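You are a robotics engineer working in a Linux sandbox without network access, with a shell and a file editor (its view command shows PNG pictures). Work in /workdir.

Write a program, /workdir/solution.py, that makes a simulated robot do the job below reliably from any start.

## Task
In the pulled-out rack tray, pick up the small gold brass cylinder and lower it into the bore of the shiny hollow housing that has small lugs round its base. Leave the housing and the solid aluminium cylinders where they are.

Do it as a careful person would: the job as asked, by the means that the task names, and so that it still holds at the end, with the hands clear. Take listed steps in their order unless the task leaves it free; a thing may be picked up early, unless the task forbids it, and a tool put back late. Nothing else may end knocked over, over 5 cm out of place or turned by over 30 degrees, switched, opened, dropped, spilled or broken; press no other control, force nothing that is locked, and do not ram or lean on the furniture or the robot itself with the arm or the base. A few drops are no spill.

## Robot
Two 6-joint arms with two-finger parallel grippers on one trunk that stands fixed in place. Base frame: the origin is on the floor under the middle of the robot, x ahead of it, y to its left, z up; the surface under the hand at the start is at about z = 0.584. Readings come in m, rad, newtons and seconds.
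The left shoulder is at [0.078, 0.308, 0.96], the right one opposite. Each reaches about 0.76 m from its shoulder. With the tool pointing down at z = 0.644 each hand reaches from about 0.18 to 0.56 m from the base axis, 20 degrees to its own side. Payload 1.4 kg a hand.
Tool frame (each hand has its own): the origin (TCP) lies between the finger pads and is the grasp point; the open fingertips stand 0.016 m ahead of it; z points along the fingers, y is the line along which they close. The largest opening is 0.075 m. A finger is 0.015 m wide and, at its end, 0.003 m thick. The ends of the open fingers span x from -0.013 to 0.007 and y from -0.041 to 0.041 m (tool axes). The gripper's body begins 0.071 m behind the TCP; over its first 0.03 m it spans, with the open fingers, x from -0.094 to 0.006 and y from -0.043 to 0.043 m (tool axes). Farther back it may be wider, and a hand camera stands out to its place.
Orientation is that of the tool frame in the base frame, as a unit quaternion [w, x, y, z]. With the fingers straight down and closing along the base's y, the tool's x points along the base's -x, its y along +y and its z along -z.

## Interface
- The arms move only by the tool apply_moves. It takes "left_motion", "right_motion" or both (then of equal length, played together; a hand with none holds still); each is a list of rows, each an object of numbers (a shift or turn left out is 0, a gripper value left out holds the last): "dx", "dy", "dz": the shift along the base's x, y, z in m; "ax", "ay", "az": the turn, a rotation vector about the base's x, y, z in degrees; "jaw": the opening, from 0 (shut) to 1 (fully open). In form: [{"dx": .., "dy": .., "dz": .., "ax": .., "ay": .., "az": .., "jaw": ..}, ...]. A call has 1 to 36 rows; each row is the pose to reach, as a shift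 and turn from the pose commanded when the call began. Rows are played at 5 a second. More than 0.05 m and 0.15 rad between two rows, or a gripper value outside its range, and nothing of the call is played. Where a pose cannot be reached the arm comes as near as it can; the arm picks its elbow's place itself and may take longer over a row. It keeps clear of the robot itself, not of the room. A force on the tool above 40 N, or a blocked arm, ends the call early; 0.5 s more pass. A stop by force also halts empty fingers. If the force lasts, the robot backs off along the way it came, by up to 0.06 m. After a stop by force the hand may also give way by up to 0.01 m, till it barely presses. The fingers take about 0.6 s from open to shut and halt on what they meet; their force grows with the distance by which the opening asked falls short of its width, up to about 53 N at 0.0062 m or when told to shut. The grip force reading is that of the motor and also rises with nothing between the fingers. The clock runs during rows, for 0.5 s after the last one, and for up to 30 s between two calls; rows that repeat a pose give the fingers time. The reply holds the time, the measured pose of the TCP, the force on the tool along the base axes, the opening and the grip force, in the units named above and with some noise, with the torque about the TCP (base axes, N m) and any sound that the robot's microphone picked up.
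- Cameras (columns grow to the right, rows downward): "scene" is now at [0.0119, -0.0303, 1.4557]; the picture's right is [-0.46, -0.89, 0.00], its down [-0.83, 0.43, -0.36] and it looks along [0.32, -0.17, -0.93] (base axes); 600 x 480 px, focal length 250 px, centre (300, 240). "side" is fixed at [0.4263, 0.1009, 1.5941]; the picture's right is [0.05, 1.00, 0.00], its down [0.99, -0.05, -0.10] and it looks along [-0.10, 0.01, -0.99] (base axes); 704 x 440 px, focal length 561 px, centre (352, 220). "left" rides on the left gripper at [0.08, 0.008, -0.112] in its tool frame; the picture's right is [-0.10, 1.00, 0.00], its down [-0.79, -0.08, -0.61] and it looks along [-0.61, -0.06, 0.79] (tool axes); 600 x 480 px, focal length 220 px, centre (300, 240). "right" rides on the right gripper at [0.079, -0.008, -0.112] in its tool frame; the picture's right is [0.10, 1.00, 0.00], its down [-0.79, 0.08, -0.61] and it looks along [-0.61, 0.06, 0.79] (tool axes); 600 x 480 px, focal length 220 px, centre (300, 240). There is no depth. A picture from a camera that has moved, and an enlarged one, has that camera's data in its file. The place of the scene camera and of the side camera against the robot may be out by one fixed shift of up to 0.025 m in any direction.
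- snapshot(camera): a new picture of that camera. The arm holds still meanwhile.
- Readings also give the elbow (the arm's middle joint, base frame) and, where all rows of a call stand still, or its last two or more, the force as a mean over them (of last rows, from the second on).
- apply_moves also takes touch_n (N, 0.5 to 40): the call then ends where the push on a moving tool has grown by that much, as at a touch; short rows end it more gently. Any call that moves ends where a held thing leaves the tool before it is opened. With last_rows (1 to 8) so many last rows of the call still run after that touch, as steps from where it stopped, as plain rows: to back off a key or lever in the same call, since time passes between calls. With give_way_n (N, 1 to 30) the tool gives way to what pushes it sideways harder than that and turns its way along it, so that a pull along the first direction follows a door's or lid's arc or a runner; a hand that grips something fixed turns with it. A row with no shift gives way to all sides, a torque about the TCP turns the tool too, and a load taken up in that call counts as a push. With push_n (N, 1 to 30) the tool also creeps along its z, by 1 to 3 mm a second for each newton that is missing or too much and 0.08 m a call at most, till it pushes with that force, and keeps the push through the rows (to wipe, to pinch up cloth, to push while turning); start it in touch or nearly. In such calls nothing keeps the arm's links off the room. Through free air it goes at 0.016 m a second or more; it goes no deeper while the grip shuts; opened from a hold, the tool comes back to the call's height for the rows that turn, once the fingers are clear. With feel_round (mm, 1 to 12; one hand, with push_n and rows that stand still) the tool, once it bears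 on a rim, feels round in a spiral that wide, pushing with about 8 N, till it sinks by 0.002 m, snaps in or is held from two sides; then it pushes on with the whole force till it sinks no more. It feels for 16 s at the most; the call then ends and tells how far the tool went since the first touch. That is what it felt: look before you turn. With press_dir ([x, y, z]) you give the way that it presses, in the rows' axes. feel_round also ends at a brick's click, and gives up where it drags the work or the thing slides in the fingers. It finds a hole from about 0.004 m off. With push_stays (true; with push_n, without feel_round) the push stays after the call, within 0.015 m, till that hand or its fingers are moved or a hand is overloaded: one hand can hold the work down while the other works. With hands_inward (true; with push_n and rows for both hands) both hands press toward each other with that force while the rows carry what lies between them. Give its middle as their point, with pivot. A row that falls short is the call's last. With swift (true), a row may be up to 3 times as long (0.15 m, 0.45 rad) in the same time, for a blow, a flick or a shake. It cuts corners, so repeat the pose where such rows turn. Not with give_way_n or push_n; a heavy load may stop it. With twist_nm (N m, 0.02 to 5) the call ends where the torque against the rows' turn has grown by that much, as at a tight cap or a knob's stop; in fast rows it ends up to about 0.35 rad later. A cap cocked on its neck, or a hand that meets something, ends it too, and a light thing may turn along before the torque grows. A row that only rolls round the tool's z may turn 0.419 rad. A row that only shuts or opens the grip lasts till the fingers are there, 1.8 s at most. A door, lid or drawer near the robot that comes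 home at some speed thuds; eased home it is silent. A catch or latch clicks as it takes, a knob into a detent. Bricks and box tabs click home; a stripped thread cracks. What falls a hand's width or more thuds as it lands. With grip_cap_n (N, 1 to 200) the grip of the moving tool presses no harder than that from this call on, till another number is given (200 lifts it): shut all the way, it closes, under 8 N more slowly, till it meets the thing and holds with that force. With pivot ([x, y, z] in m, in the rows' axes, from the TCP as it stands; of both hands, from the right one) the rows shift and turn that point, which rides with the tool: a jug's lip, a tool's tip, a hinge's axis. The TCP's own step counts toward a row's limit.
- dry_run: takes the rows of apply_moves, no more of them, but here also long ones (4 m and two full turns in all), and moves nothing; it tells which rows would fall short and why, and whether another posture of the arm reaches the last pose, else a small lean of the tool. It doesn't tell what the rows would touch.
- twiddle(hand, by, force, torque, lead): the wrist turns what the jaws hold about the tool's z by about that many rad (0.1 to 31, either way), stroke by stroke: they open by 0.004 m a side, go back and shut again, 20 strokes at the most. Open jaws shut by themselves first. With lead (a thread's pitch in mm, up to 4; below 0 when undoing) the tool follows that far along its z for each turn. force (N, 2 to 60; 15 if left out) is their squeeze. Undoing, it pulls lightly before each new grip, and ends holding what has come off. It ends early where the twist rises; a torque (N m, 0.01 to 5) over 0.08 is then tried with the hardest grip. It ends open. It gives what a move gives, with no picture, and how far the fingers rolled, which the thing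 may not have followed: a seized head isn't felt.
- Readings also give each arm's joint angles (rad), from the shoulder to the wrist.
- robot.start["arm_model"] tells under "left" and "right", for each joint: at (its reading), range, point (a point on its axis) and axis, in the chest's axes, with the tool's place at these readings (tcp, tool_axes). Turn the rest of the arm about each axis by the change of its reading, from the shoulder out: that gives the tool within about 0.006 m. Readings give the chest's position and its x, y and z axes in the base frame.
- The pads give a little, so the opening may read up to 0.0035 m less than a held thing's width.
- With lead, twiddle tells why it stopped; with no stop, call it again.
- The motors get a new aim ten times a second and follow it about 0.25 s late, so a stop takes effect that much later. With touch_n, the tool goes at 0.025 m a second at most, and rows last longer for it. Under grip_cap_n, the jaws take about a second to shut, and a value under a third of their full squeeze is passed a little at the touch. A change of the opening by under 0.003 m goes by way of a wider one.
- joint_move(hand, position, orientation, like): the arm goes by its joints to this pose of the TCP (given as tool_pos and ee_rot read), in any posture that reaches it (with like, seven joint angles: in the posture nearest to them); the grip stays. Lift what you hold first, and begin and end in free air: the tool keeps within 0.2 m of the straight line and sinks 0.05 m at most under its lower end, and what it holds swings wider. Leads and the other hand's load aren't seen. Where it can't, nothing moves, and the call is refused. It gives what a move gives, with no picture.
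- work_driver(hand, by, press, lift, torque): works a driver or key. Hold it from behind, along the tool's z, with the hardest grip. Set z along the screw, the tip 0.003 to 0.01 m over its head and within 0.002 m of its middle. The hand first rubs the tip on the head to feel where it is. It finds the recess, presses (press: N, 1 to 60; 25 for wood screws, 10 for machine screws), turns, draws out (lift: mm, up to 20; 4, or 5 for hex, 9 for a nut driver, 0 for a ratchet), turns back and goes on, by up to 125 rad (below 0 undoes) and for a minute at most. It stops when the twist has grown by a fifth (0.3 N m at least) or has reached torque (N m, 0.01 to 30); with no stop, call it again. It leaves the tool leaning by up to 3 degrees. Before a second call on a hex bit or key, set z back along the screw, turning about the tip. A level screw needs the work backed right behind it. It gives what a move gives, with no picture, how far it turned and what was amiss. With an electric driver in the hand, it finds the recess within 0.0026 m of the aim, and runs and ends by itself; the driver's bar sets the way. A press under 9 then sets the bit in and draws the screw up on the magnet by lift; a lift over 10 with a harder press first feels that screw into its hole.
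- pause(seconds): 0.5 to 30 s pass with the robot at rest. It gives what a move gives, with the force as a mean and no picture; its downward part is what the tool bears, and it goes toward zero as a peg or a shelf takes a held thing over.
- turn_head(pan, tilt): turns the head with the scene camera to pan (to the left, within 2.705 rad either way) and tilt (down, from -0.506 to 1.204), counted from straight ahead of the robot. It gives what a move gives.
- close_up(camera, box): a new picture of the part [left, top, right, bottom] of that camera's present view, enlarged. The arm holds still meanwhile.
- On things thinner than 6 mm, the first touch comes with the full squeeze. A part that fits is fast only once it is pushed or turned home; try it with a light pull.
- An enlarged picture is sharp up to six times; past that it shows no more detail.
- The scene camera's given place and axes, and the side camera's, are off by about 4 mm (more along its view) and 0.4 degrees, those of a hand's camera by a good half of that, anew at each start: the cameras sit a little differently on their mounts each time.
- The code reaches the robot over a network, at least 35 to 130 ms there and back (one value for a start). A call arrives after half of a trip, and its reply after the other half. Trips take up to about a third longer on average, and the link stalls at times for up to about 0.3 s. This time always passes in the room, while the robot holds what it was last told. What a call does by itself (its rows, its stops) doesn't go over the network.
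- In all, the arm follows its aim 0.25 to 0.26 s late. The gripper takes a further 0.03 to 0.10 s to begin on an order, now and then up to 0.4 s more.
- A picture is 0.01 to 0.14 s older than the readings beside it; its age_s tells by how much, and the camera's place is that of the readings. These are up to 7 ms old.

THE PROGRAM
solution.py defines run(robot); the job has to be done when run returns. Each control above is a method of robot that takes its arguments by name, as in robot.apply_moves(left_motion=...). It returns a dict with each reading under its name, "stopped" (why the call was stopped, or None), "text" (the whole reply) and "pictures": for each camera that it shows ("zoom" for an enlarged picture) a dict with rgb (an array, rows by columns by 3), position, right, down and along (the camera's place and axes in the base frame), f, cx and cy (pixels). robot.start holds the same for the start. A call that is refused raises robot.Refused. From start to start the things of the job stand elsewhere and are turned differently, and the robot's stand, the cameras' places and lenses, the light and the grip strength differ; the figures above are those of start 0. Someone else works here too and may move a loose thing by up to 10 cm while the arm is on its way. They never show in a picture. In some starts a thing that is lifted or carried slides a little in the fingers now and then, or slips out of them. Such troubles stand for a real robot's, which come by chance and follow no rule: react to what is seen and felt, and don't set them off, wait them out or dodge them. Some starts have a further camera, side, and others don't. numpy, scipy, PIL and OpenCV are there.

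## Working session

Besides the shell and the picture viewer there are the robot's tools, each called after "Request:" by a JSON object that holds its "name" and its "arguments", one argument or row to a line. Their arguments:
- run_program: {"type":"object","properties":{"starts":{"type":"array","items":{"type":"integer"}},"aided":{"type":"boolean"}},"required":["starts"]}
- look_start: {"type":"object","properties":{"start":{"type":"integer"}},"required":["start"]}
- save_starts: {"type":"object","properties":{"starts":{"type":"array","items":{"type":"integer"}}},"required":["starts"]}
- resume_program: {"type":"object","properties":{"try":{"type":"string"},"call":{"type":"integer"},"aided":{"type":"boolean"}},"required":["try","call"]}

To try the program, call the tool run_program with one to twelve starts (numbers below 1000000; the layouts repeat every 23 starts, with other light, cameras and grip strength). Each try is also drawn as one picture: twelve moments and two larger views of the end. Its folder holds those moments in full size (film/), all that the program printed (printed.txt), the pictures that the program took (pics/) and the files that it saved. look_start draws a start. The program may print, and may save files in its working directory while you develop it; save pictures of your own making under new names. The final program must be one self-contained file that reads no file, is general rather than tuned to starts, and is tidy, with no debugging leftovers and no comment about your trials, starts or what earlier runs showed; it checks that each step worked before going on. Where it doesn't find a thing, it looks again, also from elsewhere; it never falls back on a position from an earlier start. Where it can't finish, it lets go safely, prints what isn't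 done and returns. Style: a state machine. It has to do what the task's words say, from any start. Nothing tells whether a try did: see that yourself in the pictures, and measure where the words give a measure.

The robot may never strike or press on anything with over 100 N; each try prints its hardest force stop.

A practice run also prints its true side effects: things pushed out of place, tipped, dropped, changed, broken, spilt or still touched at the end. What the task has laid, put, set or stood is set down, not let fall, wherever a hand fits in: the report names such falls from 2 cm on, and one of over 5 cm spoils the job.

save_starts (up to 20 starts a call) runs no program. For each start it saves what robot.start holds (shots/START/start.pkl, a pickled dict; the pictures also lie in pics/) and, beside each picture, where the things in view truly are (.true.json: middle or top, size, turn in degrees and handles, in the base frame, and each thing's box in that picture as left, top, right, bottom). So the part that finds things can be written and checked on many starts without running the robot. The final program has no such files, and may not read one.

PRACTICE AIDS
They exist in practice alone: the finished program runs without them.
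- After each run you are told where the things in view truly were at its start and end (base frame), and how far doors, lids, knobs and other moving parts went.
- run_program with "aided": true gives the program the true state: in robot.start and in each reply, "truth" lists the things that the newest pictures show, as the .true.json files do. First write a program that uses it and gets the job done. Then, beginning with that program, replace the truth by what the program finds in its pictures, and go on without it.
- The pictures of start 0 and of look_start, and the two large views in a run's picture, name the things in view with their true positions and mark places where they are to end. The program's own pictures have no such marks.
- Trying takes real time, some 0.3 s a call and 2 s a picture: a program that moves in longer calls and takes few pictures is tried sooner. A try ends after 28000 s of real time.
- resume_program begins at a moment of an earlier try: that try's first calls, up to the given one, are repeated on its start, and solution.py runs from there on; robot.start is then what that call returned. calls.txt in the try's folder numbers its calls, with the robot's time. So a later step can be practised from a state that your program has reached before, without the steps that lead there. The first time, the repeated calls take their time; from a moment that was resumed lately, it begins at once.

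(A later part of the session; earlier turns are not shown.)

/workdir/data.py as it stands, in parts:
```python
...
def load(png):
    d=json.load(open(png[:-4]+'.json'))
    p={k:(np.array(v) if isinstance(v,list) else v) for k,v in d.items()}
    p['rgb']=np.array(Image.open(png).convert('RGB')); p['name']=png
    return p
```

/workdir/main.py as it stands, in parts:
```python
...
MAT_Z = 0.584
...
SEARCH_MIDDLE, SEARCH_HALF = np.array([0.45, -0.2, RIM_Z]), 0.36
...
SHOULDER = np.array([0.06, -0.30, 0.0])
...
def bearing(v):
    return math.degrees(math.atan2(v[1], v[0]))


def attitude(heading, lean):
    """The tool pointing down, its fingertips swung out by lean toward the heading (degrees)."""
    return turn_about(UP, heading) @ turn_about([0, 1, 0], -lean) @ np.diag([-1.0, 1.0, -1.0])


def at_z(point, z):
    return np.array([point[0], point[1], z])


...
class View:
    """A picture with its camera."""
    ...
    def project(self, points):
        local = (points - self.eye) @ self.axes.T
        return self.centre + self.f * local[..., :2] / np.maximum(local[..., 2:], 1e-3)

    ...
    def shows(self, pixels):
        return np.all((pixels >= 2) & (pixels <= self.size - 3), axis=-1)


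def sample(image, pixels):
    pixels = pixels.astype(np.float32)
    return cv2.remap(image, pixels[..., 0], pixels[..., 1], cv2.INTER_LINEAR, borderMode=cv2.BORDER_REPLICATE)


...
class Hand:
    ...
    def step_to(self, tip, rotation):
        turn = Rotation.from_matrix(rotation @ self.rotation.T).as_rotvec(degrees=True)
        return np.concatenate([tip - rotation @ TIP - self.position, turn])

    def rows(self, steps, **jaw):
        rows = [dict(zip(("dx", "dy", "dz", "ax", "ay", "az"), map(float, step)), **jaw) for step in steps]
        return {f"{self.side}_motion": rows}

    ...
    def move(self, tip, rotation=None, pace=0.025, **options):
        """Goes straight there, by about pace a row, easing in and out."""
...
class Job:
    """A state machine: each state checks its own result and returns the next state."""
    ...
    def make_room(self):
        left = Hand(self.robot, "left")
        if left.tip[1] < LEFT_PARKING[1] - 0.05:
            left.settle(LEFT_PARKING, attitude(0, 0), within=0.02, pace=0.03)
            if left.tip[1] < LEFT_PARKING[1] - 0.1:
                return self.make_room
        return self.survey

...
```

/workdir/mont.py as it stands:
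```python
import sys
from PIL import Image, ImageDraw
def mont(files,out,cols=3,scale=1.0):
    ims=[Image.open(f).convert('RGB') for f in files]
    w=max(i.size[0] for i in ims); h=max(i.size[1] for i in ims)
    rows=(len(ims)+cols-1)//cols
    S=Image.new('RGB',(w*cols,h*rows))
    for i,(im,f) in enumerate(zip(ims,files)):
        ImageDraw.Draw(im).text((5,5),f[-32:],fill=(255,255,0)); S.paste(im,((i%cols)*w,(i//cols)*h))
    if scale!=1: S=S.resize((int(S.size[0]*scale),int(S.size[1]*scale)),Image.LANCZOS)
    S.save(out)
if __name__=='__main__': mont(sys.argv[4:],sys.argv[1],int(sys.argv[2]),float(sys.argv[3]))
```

View /workdir/runs/013_start10/film.png

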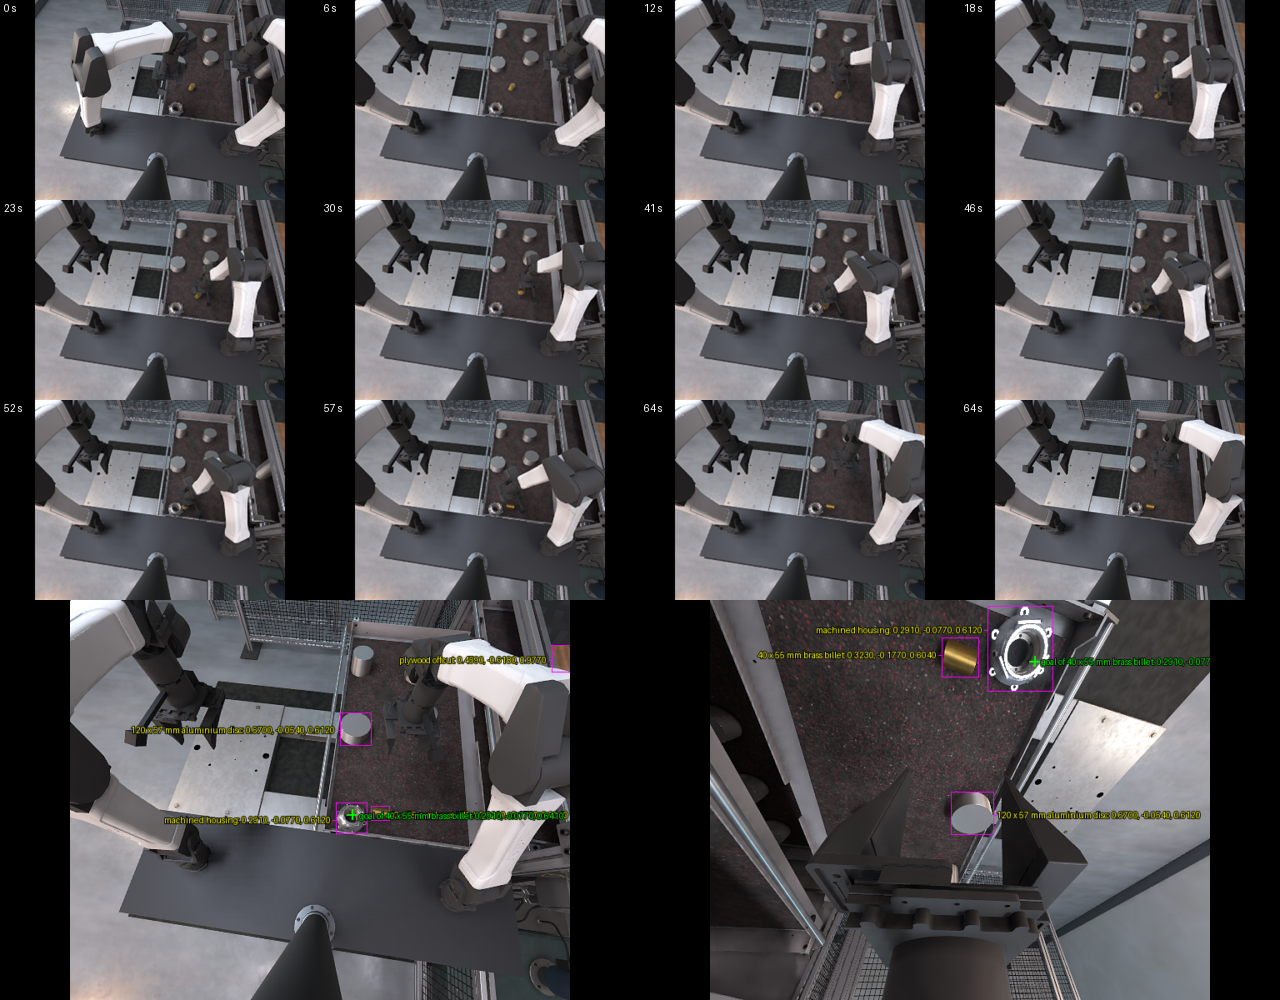

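```bash
cd /workdir && ls runs/013_start10/pics | grep png | tr '\n' ' '; python3 mont.py v/m.png 3 0.85 $(for s in 2 3 5 7 8 10; do echo shots/$s/pics/000_right.png; done)
```

```text
000_left.png 000_right.png 000_scene.png 000_side.png 003_right.png 004_zoom.png 005_zoom.png 011_right.png 012_zoom.png 020_right.png 021_zoom.png 025_right.png 026_zoom.png 029_right.png 030_zoom.png 034_right.png 035_zoom.png 040_right.png 041_zoom.png 046_right.png 047_zoom.png 048_zoom.png 052_right.png 053_zoom.png 056_right.png 057_zoom.png 059_right.png 060_zoom.png 063_right.png 064_zoom.png 068_right.png 069_zoom.png 075_right.png 076_zoom.png 077_zoom.png 082_right.png 083_zoom.png 
```

View /workdir/v/m.png

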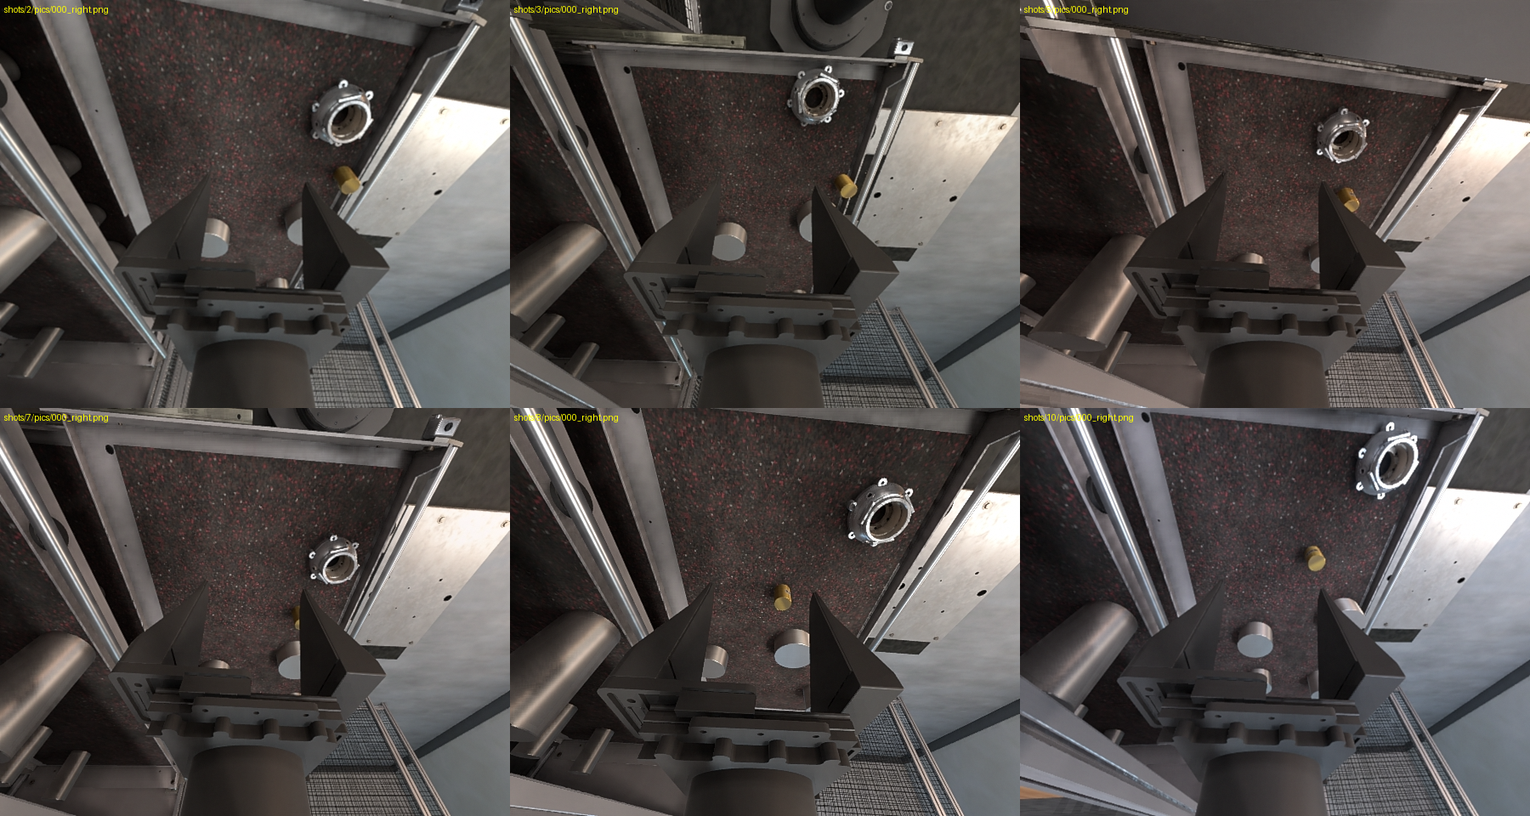

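```bash
cd /workdir && cat > t8.py <<'E'
from main import *; from data import *
import sys
def speckle(view):
    red, green, blue = cv2.split(np.log(view.rgb + 20))
    hue = red - green
    fine = hue - cv2.GaussianBlur(hue, (0, 0), 2.5)
    return np.sqrt(cv2.GaussianBlur(fine**2, (0, 0), 2.5)), cv2.GaussianBlur(hue,(0,0),2.5)
files=[f'shots/{s}/pics/000_right.png' for s in (0,2,4,6,9,11)]+['runs/013_start10/pics/075_right.png','runs/013_start10/pics/082_right.png','runs/009_start3/pics/003_right.png']
out=[]
for f in files:
    p=load(f); v=View('right',p); s,h=speckle(v)
    print(f,np.percentile(s,[10,30,50,70,90]).round(4))
    out.append(cv2.applyColorMap(np.clip(s*255/0.03,0,255).astype(np.uint8),cv2.COLORMAP_JET))
cv2.imwrite('v/m.png',cv2.resize(np.vstack([np.hstack(out[i:i+3]) for i in (0,3,6)]),None,fx=.8,fy=.8))
E
python3 t8.py
```

```text
shots/0/pics/000_right.png [0.0026 0.005  0.0088 0.0168 0.0318]
shots/2/pics/000_right.png [0.0024 0.0045 0.0084 0.0171 0.032 ]
shots/4/pics/000_right.png [0.0025 0.0044 0.0077 0.0164 0.0309]
shots/6/pics/000_right.png [0.0025 0.0045 0.0083 0.0155 0.0274]
shots/9/pics/000_right.png [0.0025 0.0048 0.0096 0.0179 0.0322]
shots/11/pics/000_right.png [0.0027 0.0047 0.0077 0.0161 0.0298]
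runs/013_start10/pics/075_right.png [0.0021 0.004  0.0075 0.0158 0.0347]
runs/013_start10/pics/082_right.png [0.0024 0.0046 0.0085 0.018  0.0358]
runs/009_start3/pics/003_right.png [0.0029 0.0048 0.0073 0.0128 0.0255]
```

View /workdir/v/m.png

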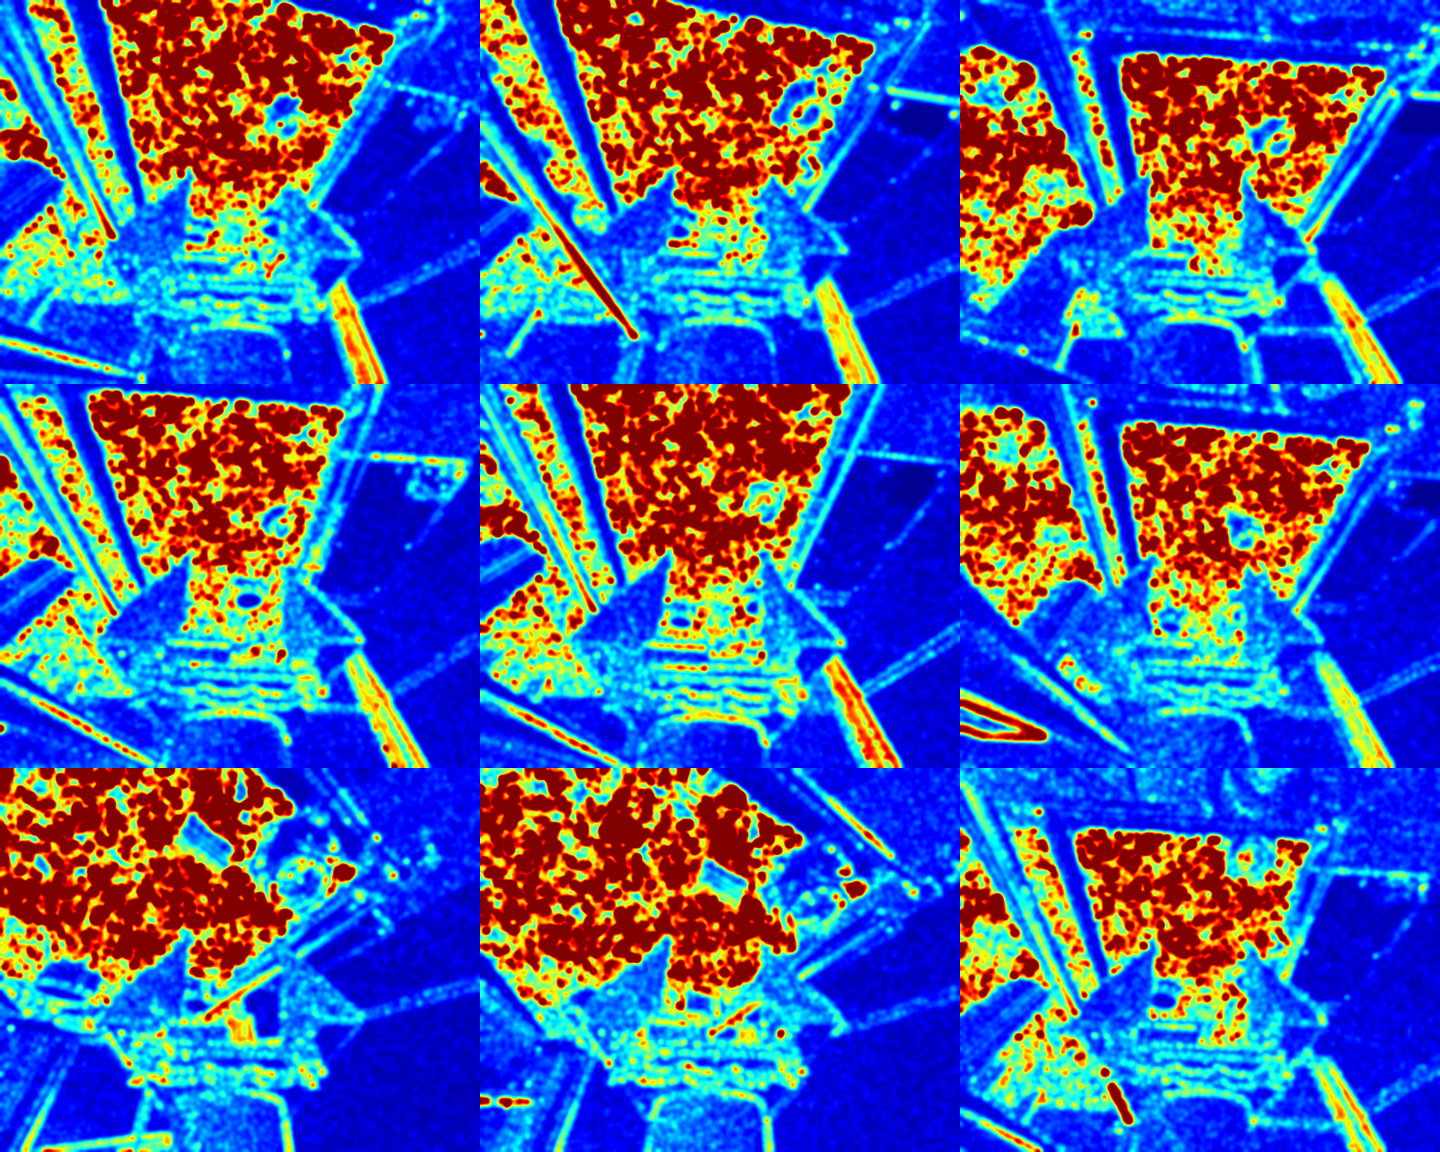

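```bash
cd /workdir && cat > exp5.py <<'E'

import re, pickle
def run(robot):
    job = Job(robot); job.make_room()
    h = job.hand
    h.move(np.array([0.40,-0.17,0.76]), attitude(0,0))
    H=list(range(-100,161,20))
    for lean,zs in ((-33,(0.68,0.594)),(-14,(0.68,0.594)),(52,(0.68,0.61))):
      print('lean',lean)
      for y in (-0.04,-0.17,-0.32):
        for x in (0.22,0.28,0.34,0.40,0.46,0.52,0.58):
            line=''
            for heading in H:
                R=attitude(heading,lean)
                r=robot.dry_run(**h.rows([h.step_to(np.array([0.40,-0.17,0.76]),attitude(heading,0))]+[h.step_to(np.array([x,y,z]),R) for z in zs]))['text']
                line+=' %4s'%(heading if 'fall short' not in r else 'b' if 'body' in r else '.')
            print(x,y,'rad %3.0f'%bearing(np.array([x,y,0])-SHOULDER),line,sep='\t')
E
cat main.py exp5.py > solution.py
```

```text
(no output)
```

Request:
{"name": "run_program", "arguments": {
  "starts": [1],
  "aided": true
}}

```text
start 1: the program ran to its end; ended at 76 s after 884 calls; force stops 0; side effects: none; picture: runs/014_start1/film.png
truly, at the start (base frame, m): 40 x 55 mm brass billet middle [0.427, -0.151, 0.611], turned -98.0 degrees; machined housing middle [0.232, -0.109, 0.612], turned 75.0 degrees; plywood offcut middle [0.409, -0.618, 0.977], turned -180.0 degrees; 89 x 160 mm aluminium billet middle [0.504, -0.59, 0.841], turned -160.0 degrees
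truly, at the end (base frame, m): 40 x 55 mm brass billet middle [0.427, -0.151, 0.611], turned -98.0 degrees; machined housing middle [0.232, -0.109, 0.612], turned 75.0 degrees; 120 x 57 mm aluminium disc middle [0.643, -0.054, 0.612], turned -175.0 degrees; upper middle rack drawer middle [0.7, -0.256, 0.576], slid to 0.527 (shut 0.0, open 0.527); 114 x 57 mm aluminium disc middle [0.743, -0.323, 0.612], turned -23.0 degrees; 89 x 160 mm aluminium billet middle [0.504, -0.59, 0.841], turned -160.0 degrees
truly, parts that move: upper middle rack drawer slides from 0 (shut) to 527 (open) mm: 527 at the start, 527 to 527 on the way, 527 at the end
  -80  -60    b    b    b    b   40   60   80  100    b    b    .
0.28	-0.32	rad  -5	 -100  -80  -60  -40  -20    0   20   40   60   80  100  120    .    .
0.34	-0.32	rad  -4	 -100  -80  -60  -40  -20    0   20   40   60   80  100  120    .    .
0.4	-0.32	rad  -3	 -100  -80  -60  -40  -20    0   20   40   60   80  100  120    .    .
0.46	-0.32	rad  -3	 -100  -80  -60  -40  -20    0   20   40   60   80  100  120    .    .
0.52	-0.32	rad  -2	 -100  -80  -60    .    .    .    .    .   60   80  100  120    .    .
0.58	-0.32	rad  -2	 -100    .    .    .    .    .    .    .    .    .  100  120    .    .
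lean 52
0.22	-0.04	rad  58	    .    .    .    b    b    b    b    b    b    b    b  120  140    .
0.28	-0.04	rad  50	    .    .    .    b    b    b    b    b    b   80  100  120    .    .
0.34	-0.04	rad  43	    .    .    .  -40  -20    b    b    b   60   80  100  120    .    .
0.4	-0.04	rad  37	    .    .    .  -40  -20    0   20   40   60   80  100  120    .    .
0.46	-0.04	rad  33	    .    .    .  -40  -20    0   20   40   60   80  100  120    .    .
0.52	-0.04	rad  29	    .    .    .  -40  -20    0   20   40   60   80  100    .    .    .
0.58	-0.04	rad  27	    .    .    .    .  -20    0   20   40   60   80    .    .    .    .
0.22	-0.17	rad  39	    .    .    .    b    b    b    b    b    .    b    b    .    .    .
0.28	-0.17	rad  31	    .    .    .    b    b    b    b    .    b   80  100    .    .    .
0.34	-0.17	rad  25	    .    .  -60  -40    b    b    b    b   60   80  100    .    .    .
0.4	-0.17	rad  21	    .    .  -60  -40  -20    0   20   40   60   80  100    .    .    .
0.46	-0.17	rad  18	    .    .  -60  -40  -20    0   20   40   60   80  100    .    .    .
0.52	-0.17	rad  16	    .    .  -60  -40  -20    0   20   40   60   80  100    .    .    .
0.58	-0.17	rad  14	    .    .  -60  -40  -20    0   20   40   60   80    .    .    .    .
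0.22	-0.32	rad  -7	    .    .    b    b    b    b    b    b    b    .    .    .    .    .
0.28	-0.32	rad  -5	    .  -80  -60    b    .    .    .    b   60    .    .    .    .    .
0.34	-0.32	rad  -4	    .  -80  -60  -40    b    b    b   40   60   80    .    .    .    .
0.4	-0.32	rad  -3	    .  -80  -60  -40  -20    .   20   40   60   80    .    .    .    .
0.46	-0.32	rad  -3	    .  -80  -60  -40  -20    0   20   40   60   80    .    .    .    .
0.52	-0.32	rad  -2	    .  -80  -60  -40  -20    0   20   40   60   80    .    .    .    .
0.58	-0.32	rad  -2	    .  -80  -60  -40  -20    0   20   40   60    .    .    .    .    .
```

```bash
cd /workdir && cat runs/014_start1/printed.txt
```

```text
lean -33
0.22	-0.04	rad  58	    .    .  -60  -40  -20    0   20   40   60   80    b    b    b    .
0.28	-0.04	rad  50	    .  -80  -60  -40  -20    0   20    .    .   80  100  120    b    .
0.34	-0.04	rad  43	    .  -80  -60  -40  -20    .    .    .    .    .  100  120  140    .
0.4	-0.04	rad  37	    .  -80  -60  -40    .    .    .    .    .    .    .  120  140    .
0.46	-0.04	rad  33	    .  -80  -60    .    .    .    .    .    .    .    .    .  140    .
0.52	-0.04	rad  29	    .  -80    .    .    .    .    .    .    .    .    .    .  140    .
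0.58	-0.04	rad  27	 -100    .    .    .    .    .    .    .    .    .    .    .    .    .
0.22	-0.17	rad  39	    b  -80  -60  -40  -20    0   20   40   60   80    b    b    b    .
0.28	-0.17	rad  31	 -100  -80  -60  -40  -20    0   20   40   60   80  100  120    b    .
0.34	-0.17	rad  25	 -100  -80  -60  -40  -20    0   20   40   60   80  100  120  140    .
0.4	-0.17	rad  21	 -100  -80  -60  -40    .    .    .    .    .   80  100  120  140    .
0.46	-0.17	rad  18	 -100  -80  -60    .    .    .    .    .    .    .  100  120  140    .
0.52	-0.17	rad  16	 -100  -80    .    .    .    .    .    .    .    .    .  120  140    .
0.58	-0.17	rad  14	 -100    .    .    .    .    .    .    .    .    .    .    .  140    .
0.22	-0.32	rad  -7	 -100  -80  -60  -40  -20    0   20   40   60   80  100    b    b    .
0.28	-0.32	rad  -5	 -100  -80  -60  -40  -20    0   20   40   60   80  100  120    b    .
0.34	-0.32	rad  -4	 -100  -80  -60  -40  -20    0   20   40   60   80  100  120    .    .
0.4	-0.32	rad  -3	 -100  -80  -60  -40    .    .   20   40   60   80  100  120    .    .
0.46	-0.32	rad  -3	 -100  -80    .    .    .    .    .    .   60   80  100  120    .    .
0.52	-0.32	rad  -2	 -100    .    .    .    .    .    .    .    .    .  100  120    .    .
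0.58	-0.32	rad  -2	    .    .    .    .    .    .    .    .    .    .    .  120    .    .
lean -14
0.22	-0.04	rad  58	    .    .  -60    b    b    b    b   40   60   80    b    b    b    .
0.28	-0.04	rad  50	    .  -80  -60  -40  -20    0   20   40   60   80  100  120  140    .
0.34	-0.04	rad  43	    .  -80  -60  -40  -20    0   20   40   60   80  100  120  140    .
0.4	-0.04	rad  37	    .  -80  -60  -40  -20    0    .    .    .   80  100  120  140    .
0.46	-0.04	rad  33	    .  -80  -60  -40    .    .    .    .    .    .    .  120  140    .
0.52	-0.04	rad  29	    .  -80    .    .    .    .    .    .    .    .    .    .  140    .
0.58	-0.04	rad  27	    .    .    .    .    .    .    .    .    .    .    .    .    .    .
0.22	-0.17	rad  39	    b  -80  -60    b    b    b    b   40   60   80  100    b    b    .
0.28	-0.17	rad  31	 -100  -80  -60  -40  -20    0   20   40   60   80  100  120  140    .
0.34	-0.17	rad  25	 -100  -80  -60  -40  -20    0   20   40   60   80  100  120  140    .
0.4	-0.17	rad  21	 -100  -80  -60  -40  -20    0   20   40   60   80  100  120  140    .
0.46	-0.17	rad  18	 -100  -80  -60  -40  -20    .    .   40   60   80  100  120  140    .
0.52	-0.17	rad  16	 -100  -80  -60    .    .    .    .    .    .    .  100  120  140    .
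0.58	-0.17	rad  14	 -100    .    .    .    .    .    .    .    .    .    .  120  140    .
0.22	-0.32	rad  -7	 -100  -80  -60    b    b    b    b   40   60   80  100    b    b    .
0.28	-0.32	rad  -5	 -100  -80  -60  -40  -20    0   20   40   60   80  100  120    .    .
0.34	-0.32	rad  -4	 -100  -80  -60  -40  -20    0   20   40   60   80  100  120    .    .
0.4	-0.32	rad  -3	 -100  -80  -60  -40  -20    0   20   40   60   80  100  120    .    .
0.46	-0.32	rad  -3	 -100  -80  -60  -40  -20    0   20   40   60   80  100  120    .    .
0.52	-0.32	rad  -2	 -100  -80  -60    .    .    .    .    .   60   80  100  120    .    .
0.58	-0.32	rad  -2	 -100    .    .    .    .    .    .    .    .    .  100  120    .    .
lean 52
0.22	-0.04	rad  58	    .    .    .    b    b    b    b    b    b    b    b  120  140    .
0.28	-0.04	rad  50	    .    .    .    b    b    b    b    b    b   80  100  120    .    .
0.34	-0.04	rad  43	    .    .    .  -40  -20    b    b    b   60   80  100  120    .    .
0.4	-0.04	rad  37	    .    .    .  -40  -20    0   20   40   60   80  100  120    .    .
0.46	-0.04	rad  33	    .    .    .  -40  -20    0   20   40   60   80  100  120    .    .
0.52	-0.04	rad  29	    .    .    .  -40  -20    0   20   40   60   80  100    .    .    .
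0.58	-0.04	rad  27	    .    .    .    .  -20    0   20   40   60   80    .    .    .    .
0.22	-0.17	rad  39	    .    .    .    b    b    b    b    b    .    b    b    .    .    .
0.28	-0.17	rad  31	    .    .    .    b    b    b    b    .    b   80  100    .    .    .
0.34	-0.17	rad  25	    .    .  -60  -40    b    b    b    b   60   80  100    .    .    .
0.4	-0.17	rad  21	    .    .  -60  -40  -20    0   20   40   60   80  100    .    .    .
0.46	-0.17	rad  18	    .    .  -60  -40  -20    0   20   40   60   80  100    .    .    .
0.52	-0.17	rad  16	    .    .  -60  -40  -20    0   20   40   60   80  100    .    .    .
0.58	-0.17	rad  14	    .    .  -60  -40  -20    0   20   40   60   80    .    .    .    .
0.22	-0.32	rad  -7	    .    .    b    b    b    b    b    b    b    .    .    .    .    .
0.28	-0.32	rad  -5	    .  -80  -60    b    .    .    .    b   60    .    .    .    .    .
0.34	-0.32	rad  -4	    .  -80  -60  -40    b    b    b   40   60   80    .    .    .    .
0.4	-0.32	rad  -3	    .  -80  -60  -40  -20    .   20   40   60   80    .    .    .    .
0.46	-0.32	rad  -3	    .  -80  -60  -40  -20    0   20   40   60   80    .    .    .    .
0.52	-0.32	rad  -2	    .  -80  -60  -40  -20    0   20   40   60   80    .    .    .    .
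0.58	-0.32	rad  -2	    .  -80  -60  -40  -20    0   20   40   60    .    .    .    .    .
```

```bash
cd /workdir && cat > t9.py <<'E'
from main import *; from data import *
import sys
CELL=0.002
def flecks(view):
    red, green, blue = cv2.split(np.log(view.rgb + 20))
    hue = red - np.maximum(green, blue) - np.maximum(green - blue, 0)
    fine = hue - cv2.GaussianBlur(hue, (0, 0), 2.5)
    return np.argwhere((fine > TH) & (fine == cv2.dilate(fine, np.ones((3, 3)))))[:, ::-1]
def floor(view):
    px=flecks(view)
    rays=np.column_stack([(px-view.centre)/view.f,np.ones(len(px))])@view.axes
    pts=view.eye+rays*((MAT_Z-view.eye[2])/np.minimum(rays[:,2],-1e-3))[:,None]
    ij=np.rint((pts[:,:2]-SEARCH_MIDDLE[:2]+SEARCH_HALF)/CELL).astype(int)
    n=round(2*SEARCH_HALF/CELL); ij=ij[np.all((ij>=0)&(ij<n),axis=1)]
    g=np.zeros((n,n),np.uint8); g[ij[:,0],ij[:,1]]=1
    d=cv2.distanceTransform(1-g,cv2.DIST_L2,5)*CELL
    room=cv2.distanceTransform((d<0.013).astype(np.uint8),cv2.DIST_L2,5)*CELL-0.013
    im=np.dstack([np.clip(room/0.07*255,0,255),(room>0)*120,g*255]).astype(np.uint8)
    for v in np.arange(-0.5,0.8,0.1):
        i=round((v-SEARCH_MIDDLE[0]+SEARCH_HALF)/CELL); j=round((v-SEARCH_MIDDLE[1]+SEARCH_HALF)/CELL)
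        if 0<=i<n: im[i,::4]=255
        if 0<=j<n: im[::4,j]=255
    return im
TH=float(sys.argv[1])
out=[floor(View('right',load(f'shots/{s}/pics/000_right.png'))) for s in range(12)]
cv2.imwrite('v/m.png',np.vstack([np.hstack(out[i:i+4]) for i in (0,4,8)]))
E
python3 t9.py 0.025
```

```text
(no output)
```

View /workdir/v/m.png

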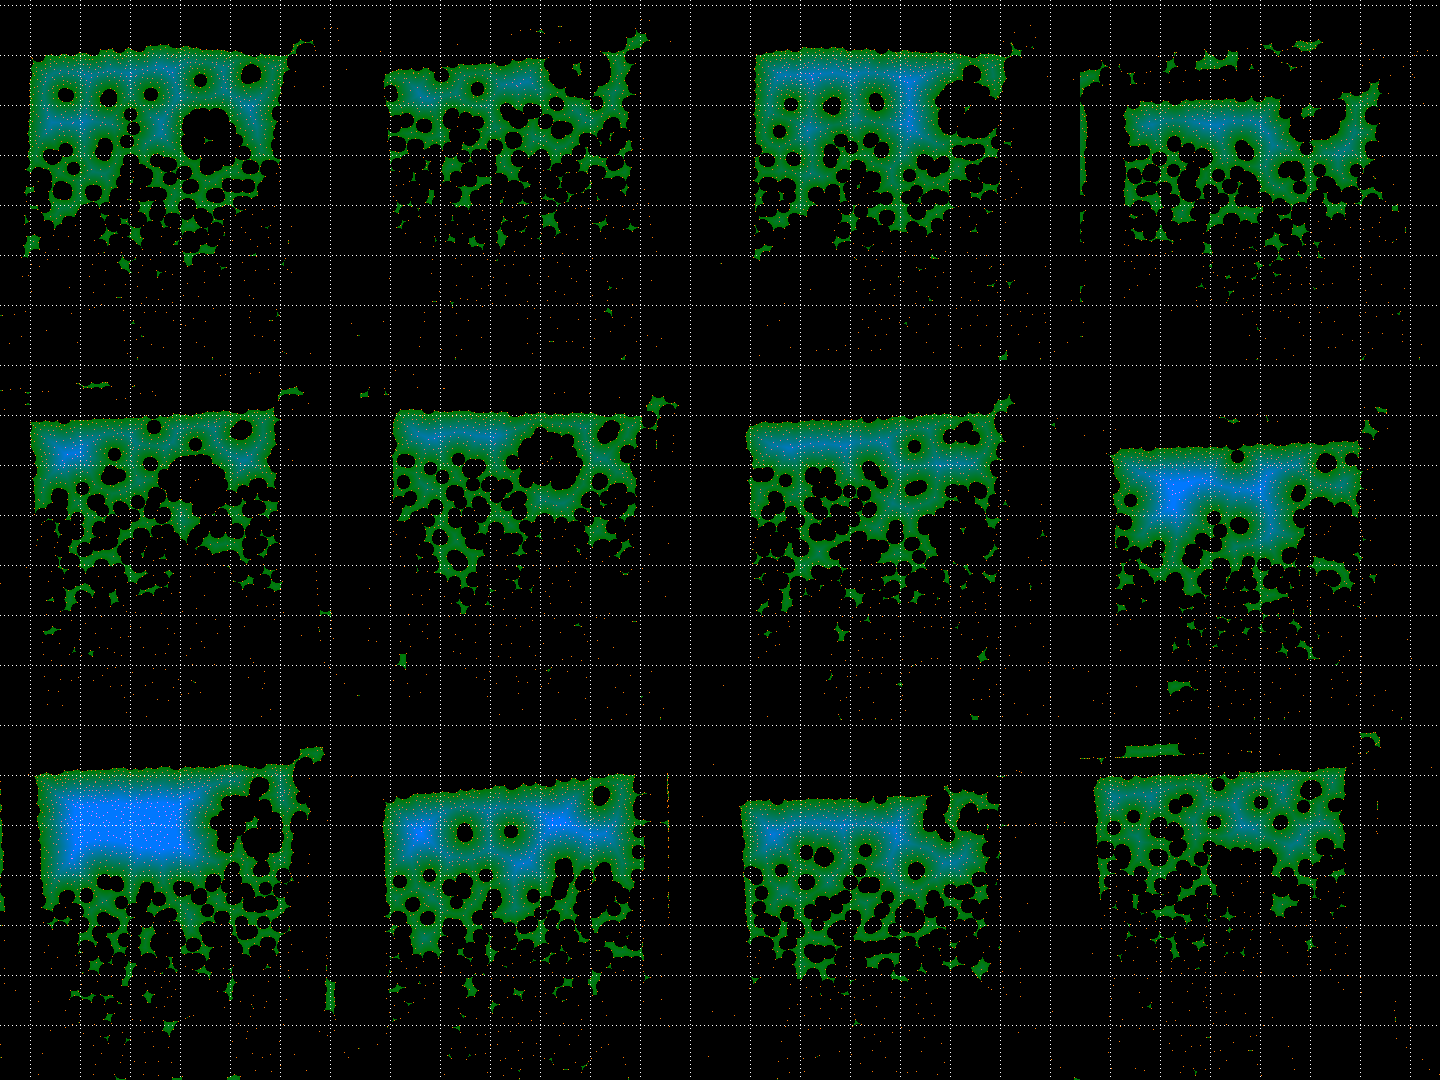

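```bash
cd /workdir && cat > t9.py <<'E'
from main import *; from data import *
import sys
CELL=0.002
def floor(view):
    red, green, blue = cv2.split(np.log(view.rgb + 20))
    hue = red - np.maximum(green, blue) - np.maximum(green - blue, 0)
    hue = np.maximum(hue - cv2.medianBlur(hue, 5), 0) if MODE else np.abs(hue - cv2.GaussianBlur(hue,(0,0),2.5))
    ticks = np.arange(-SEARCH_HALF, SEARCH_HALF, CELL)
    points = at_z(SEARCH_MIDDLE, MAT_Z) + ticks[:, None, None] * [1, 0, 0] + ticks[None, :, None] * [0, 1, 0]
    pixels = view.project(points)
    s = sample(cv2.GaussianBlur(hue,(0,0),2.5), pixels) * view.shows(pixels)
    g=(s>TH).astype(np.uint8)
    d=cv2.distanceTransform(1-g,cv2.DIST_L2,5)*CELL
    room=cv2.distanceTransform((d<0.012).astype(np.uint8),cv2.DIST_L2,5)*CELL-0.016
    im=np.dstack([np.clip(room/0.07*255,0,255),(room>0)*120,g*100]).astype(np.uint8)
    n=len(g)
    for v in np.arange(-0.5,0.8,0.1):
        i=round((v-SEARCH_MIDDLE[0]+SEARCH_HALF)/CELL); j=round((v-SEARCH_MIDDLE[1]+SEARCH_HALF)/CELL)
        if 0<=i<n: im[i,::4]=255
        if 0<=j<n: im[::4,j]=255
    top=sample(view.rgb,pixels)[...,::-1].astype(np.uint8).copy()
    cs,_=cv2.findContours((room>0).astype(np.uint8),cv2.RETR_LIST,cv2.CHAIN_APPROX_NONE); cv2.drawContours(top,cs,-1,(0,255,0),1)
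    return top
TH=float(sys.argv[1]); MODE=int(sys.argv[2])
out=[floor(View('right',load(f'shots/{s}/pics/000_right.png'))) for s in range(12)]
cv2.imwrite('v/m.png',np.vstack([np.hstack(out[i:i+4]) for i in (0,4,8)]))
E
python3 t9.py 0.013 0
```

```text
(no output)
```

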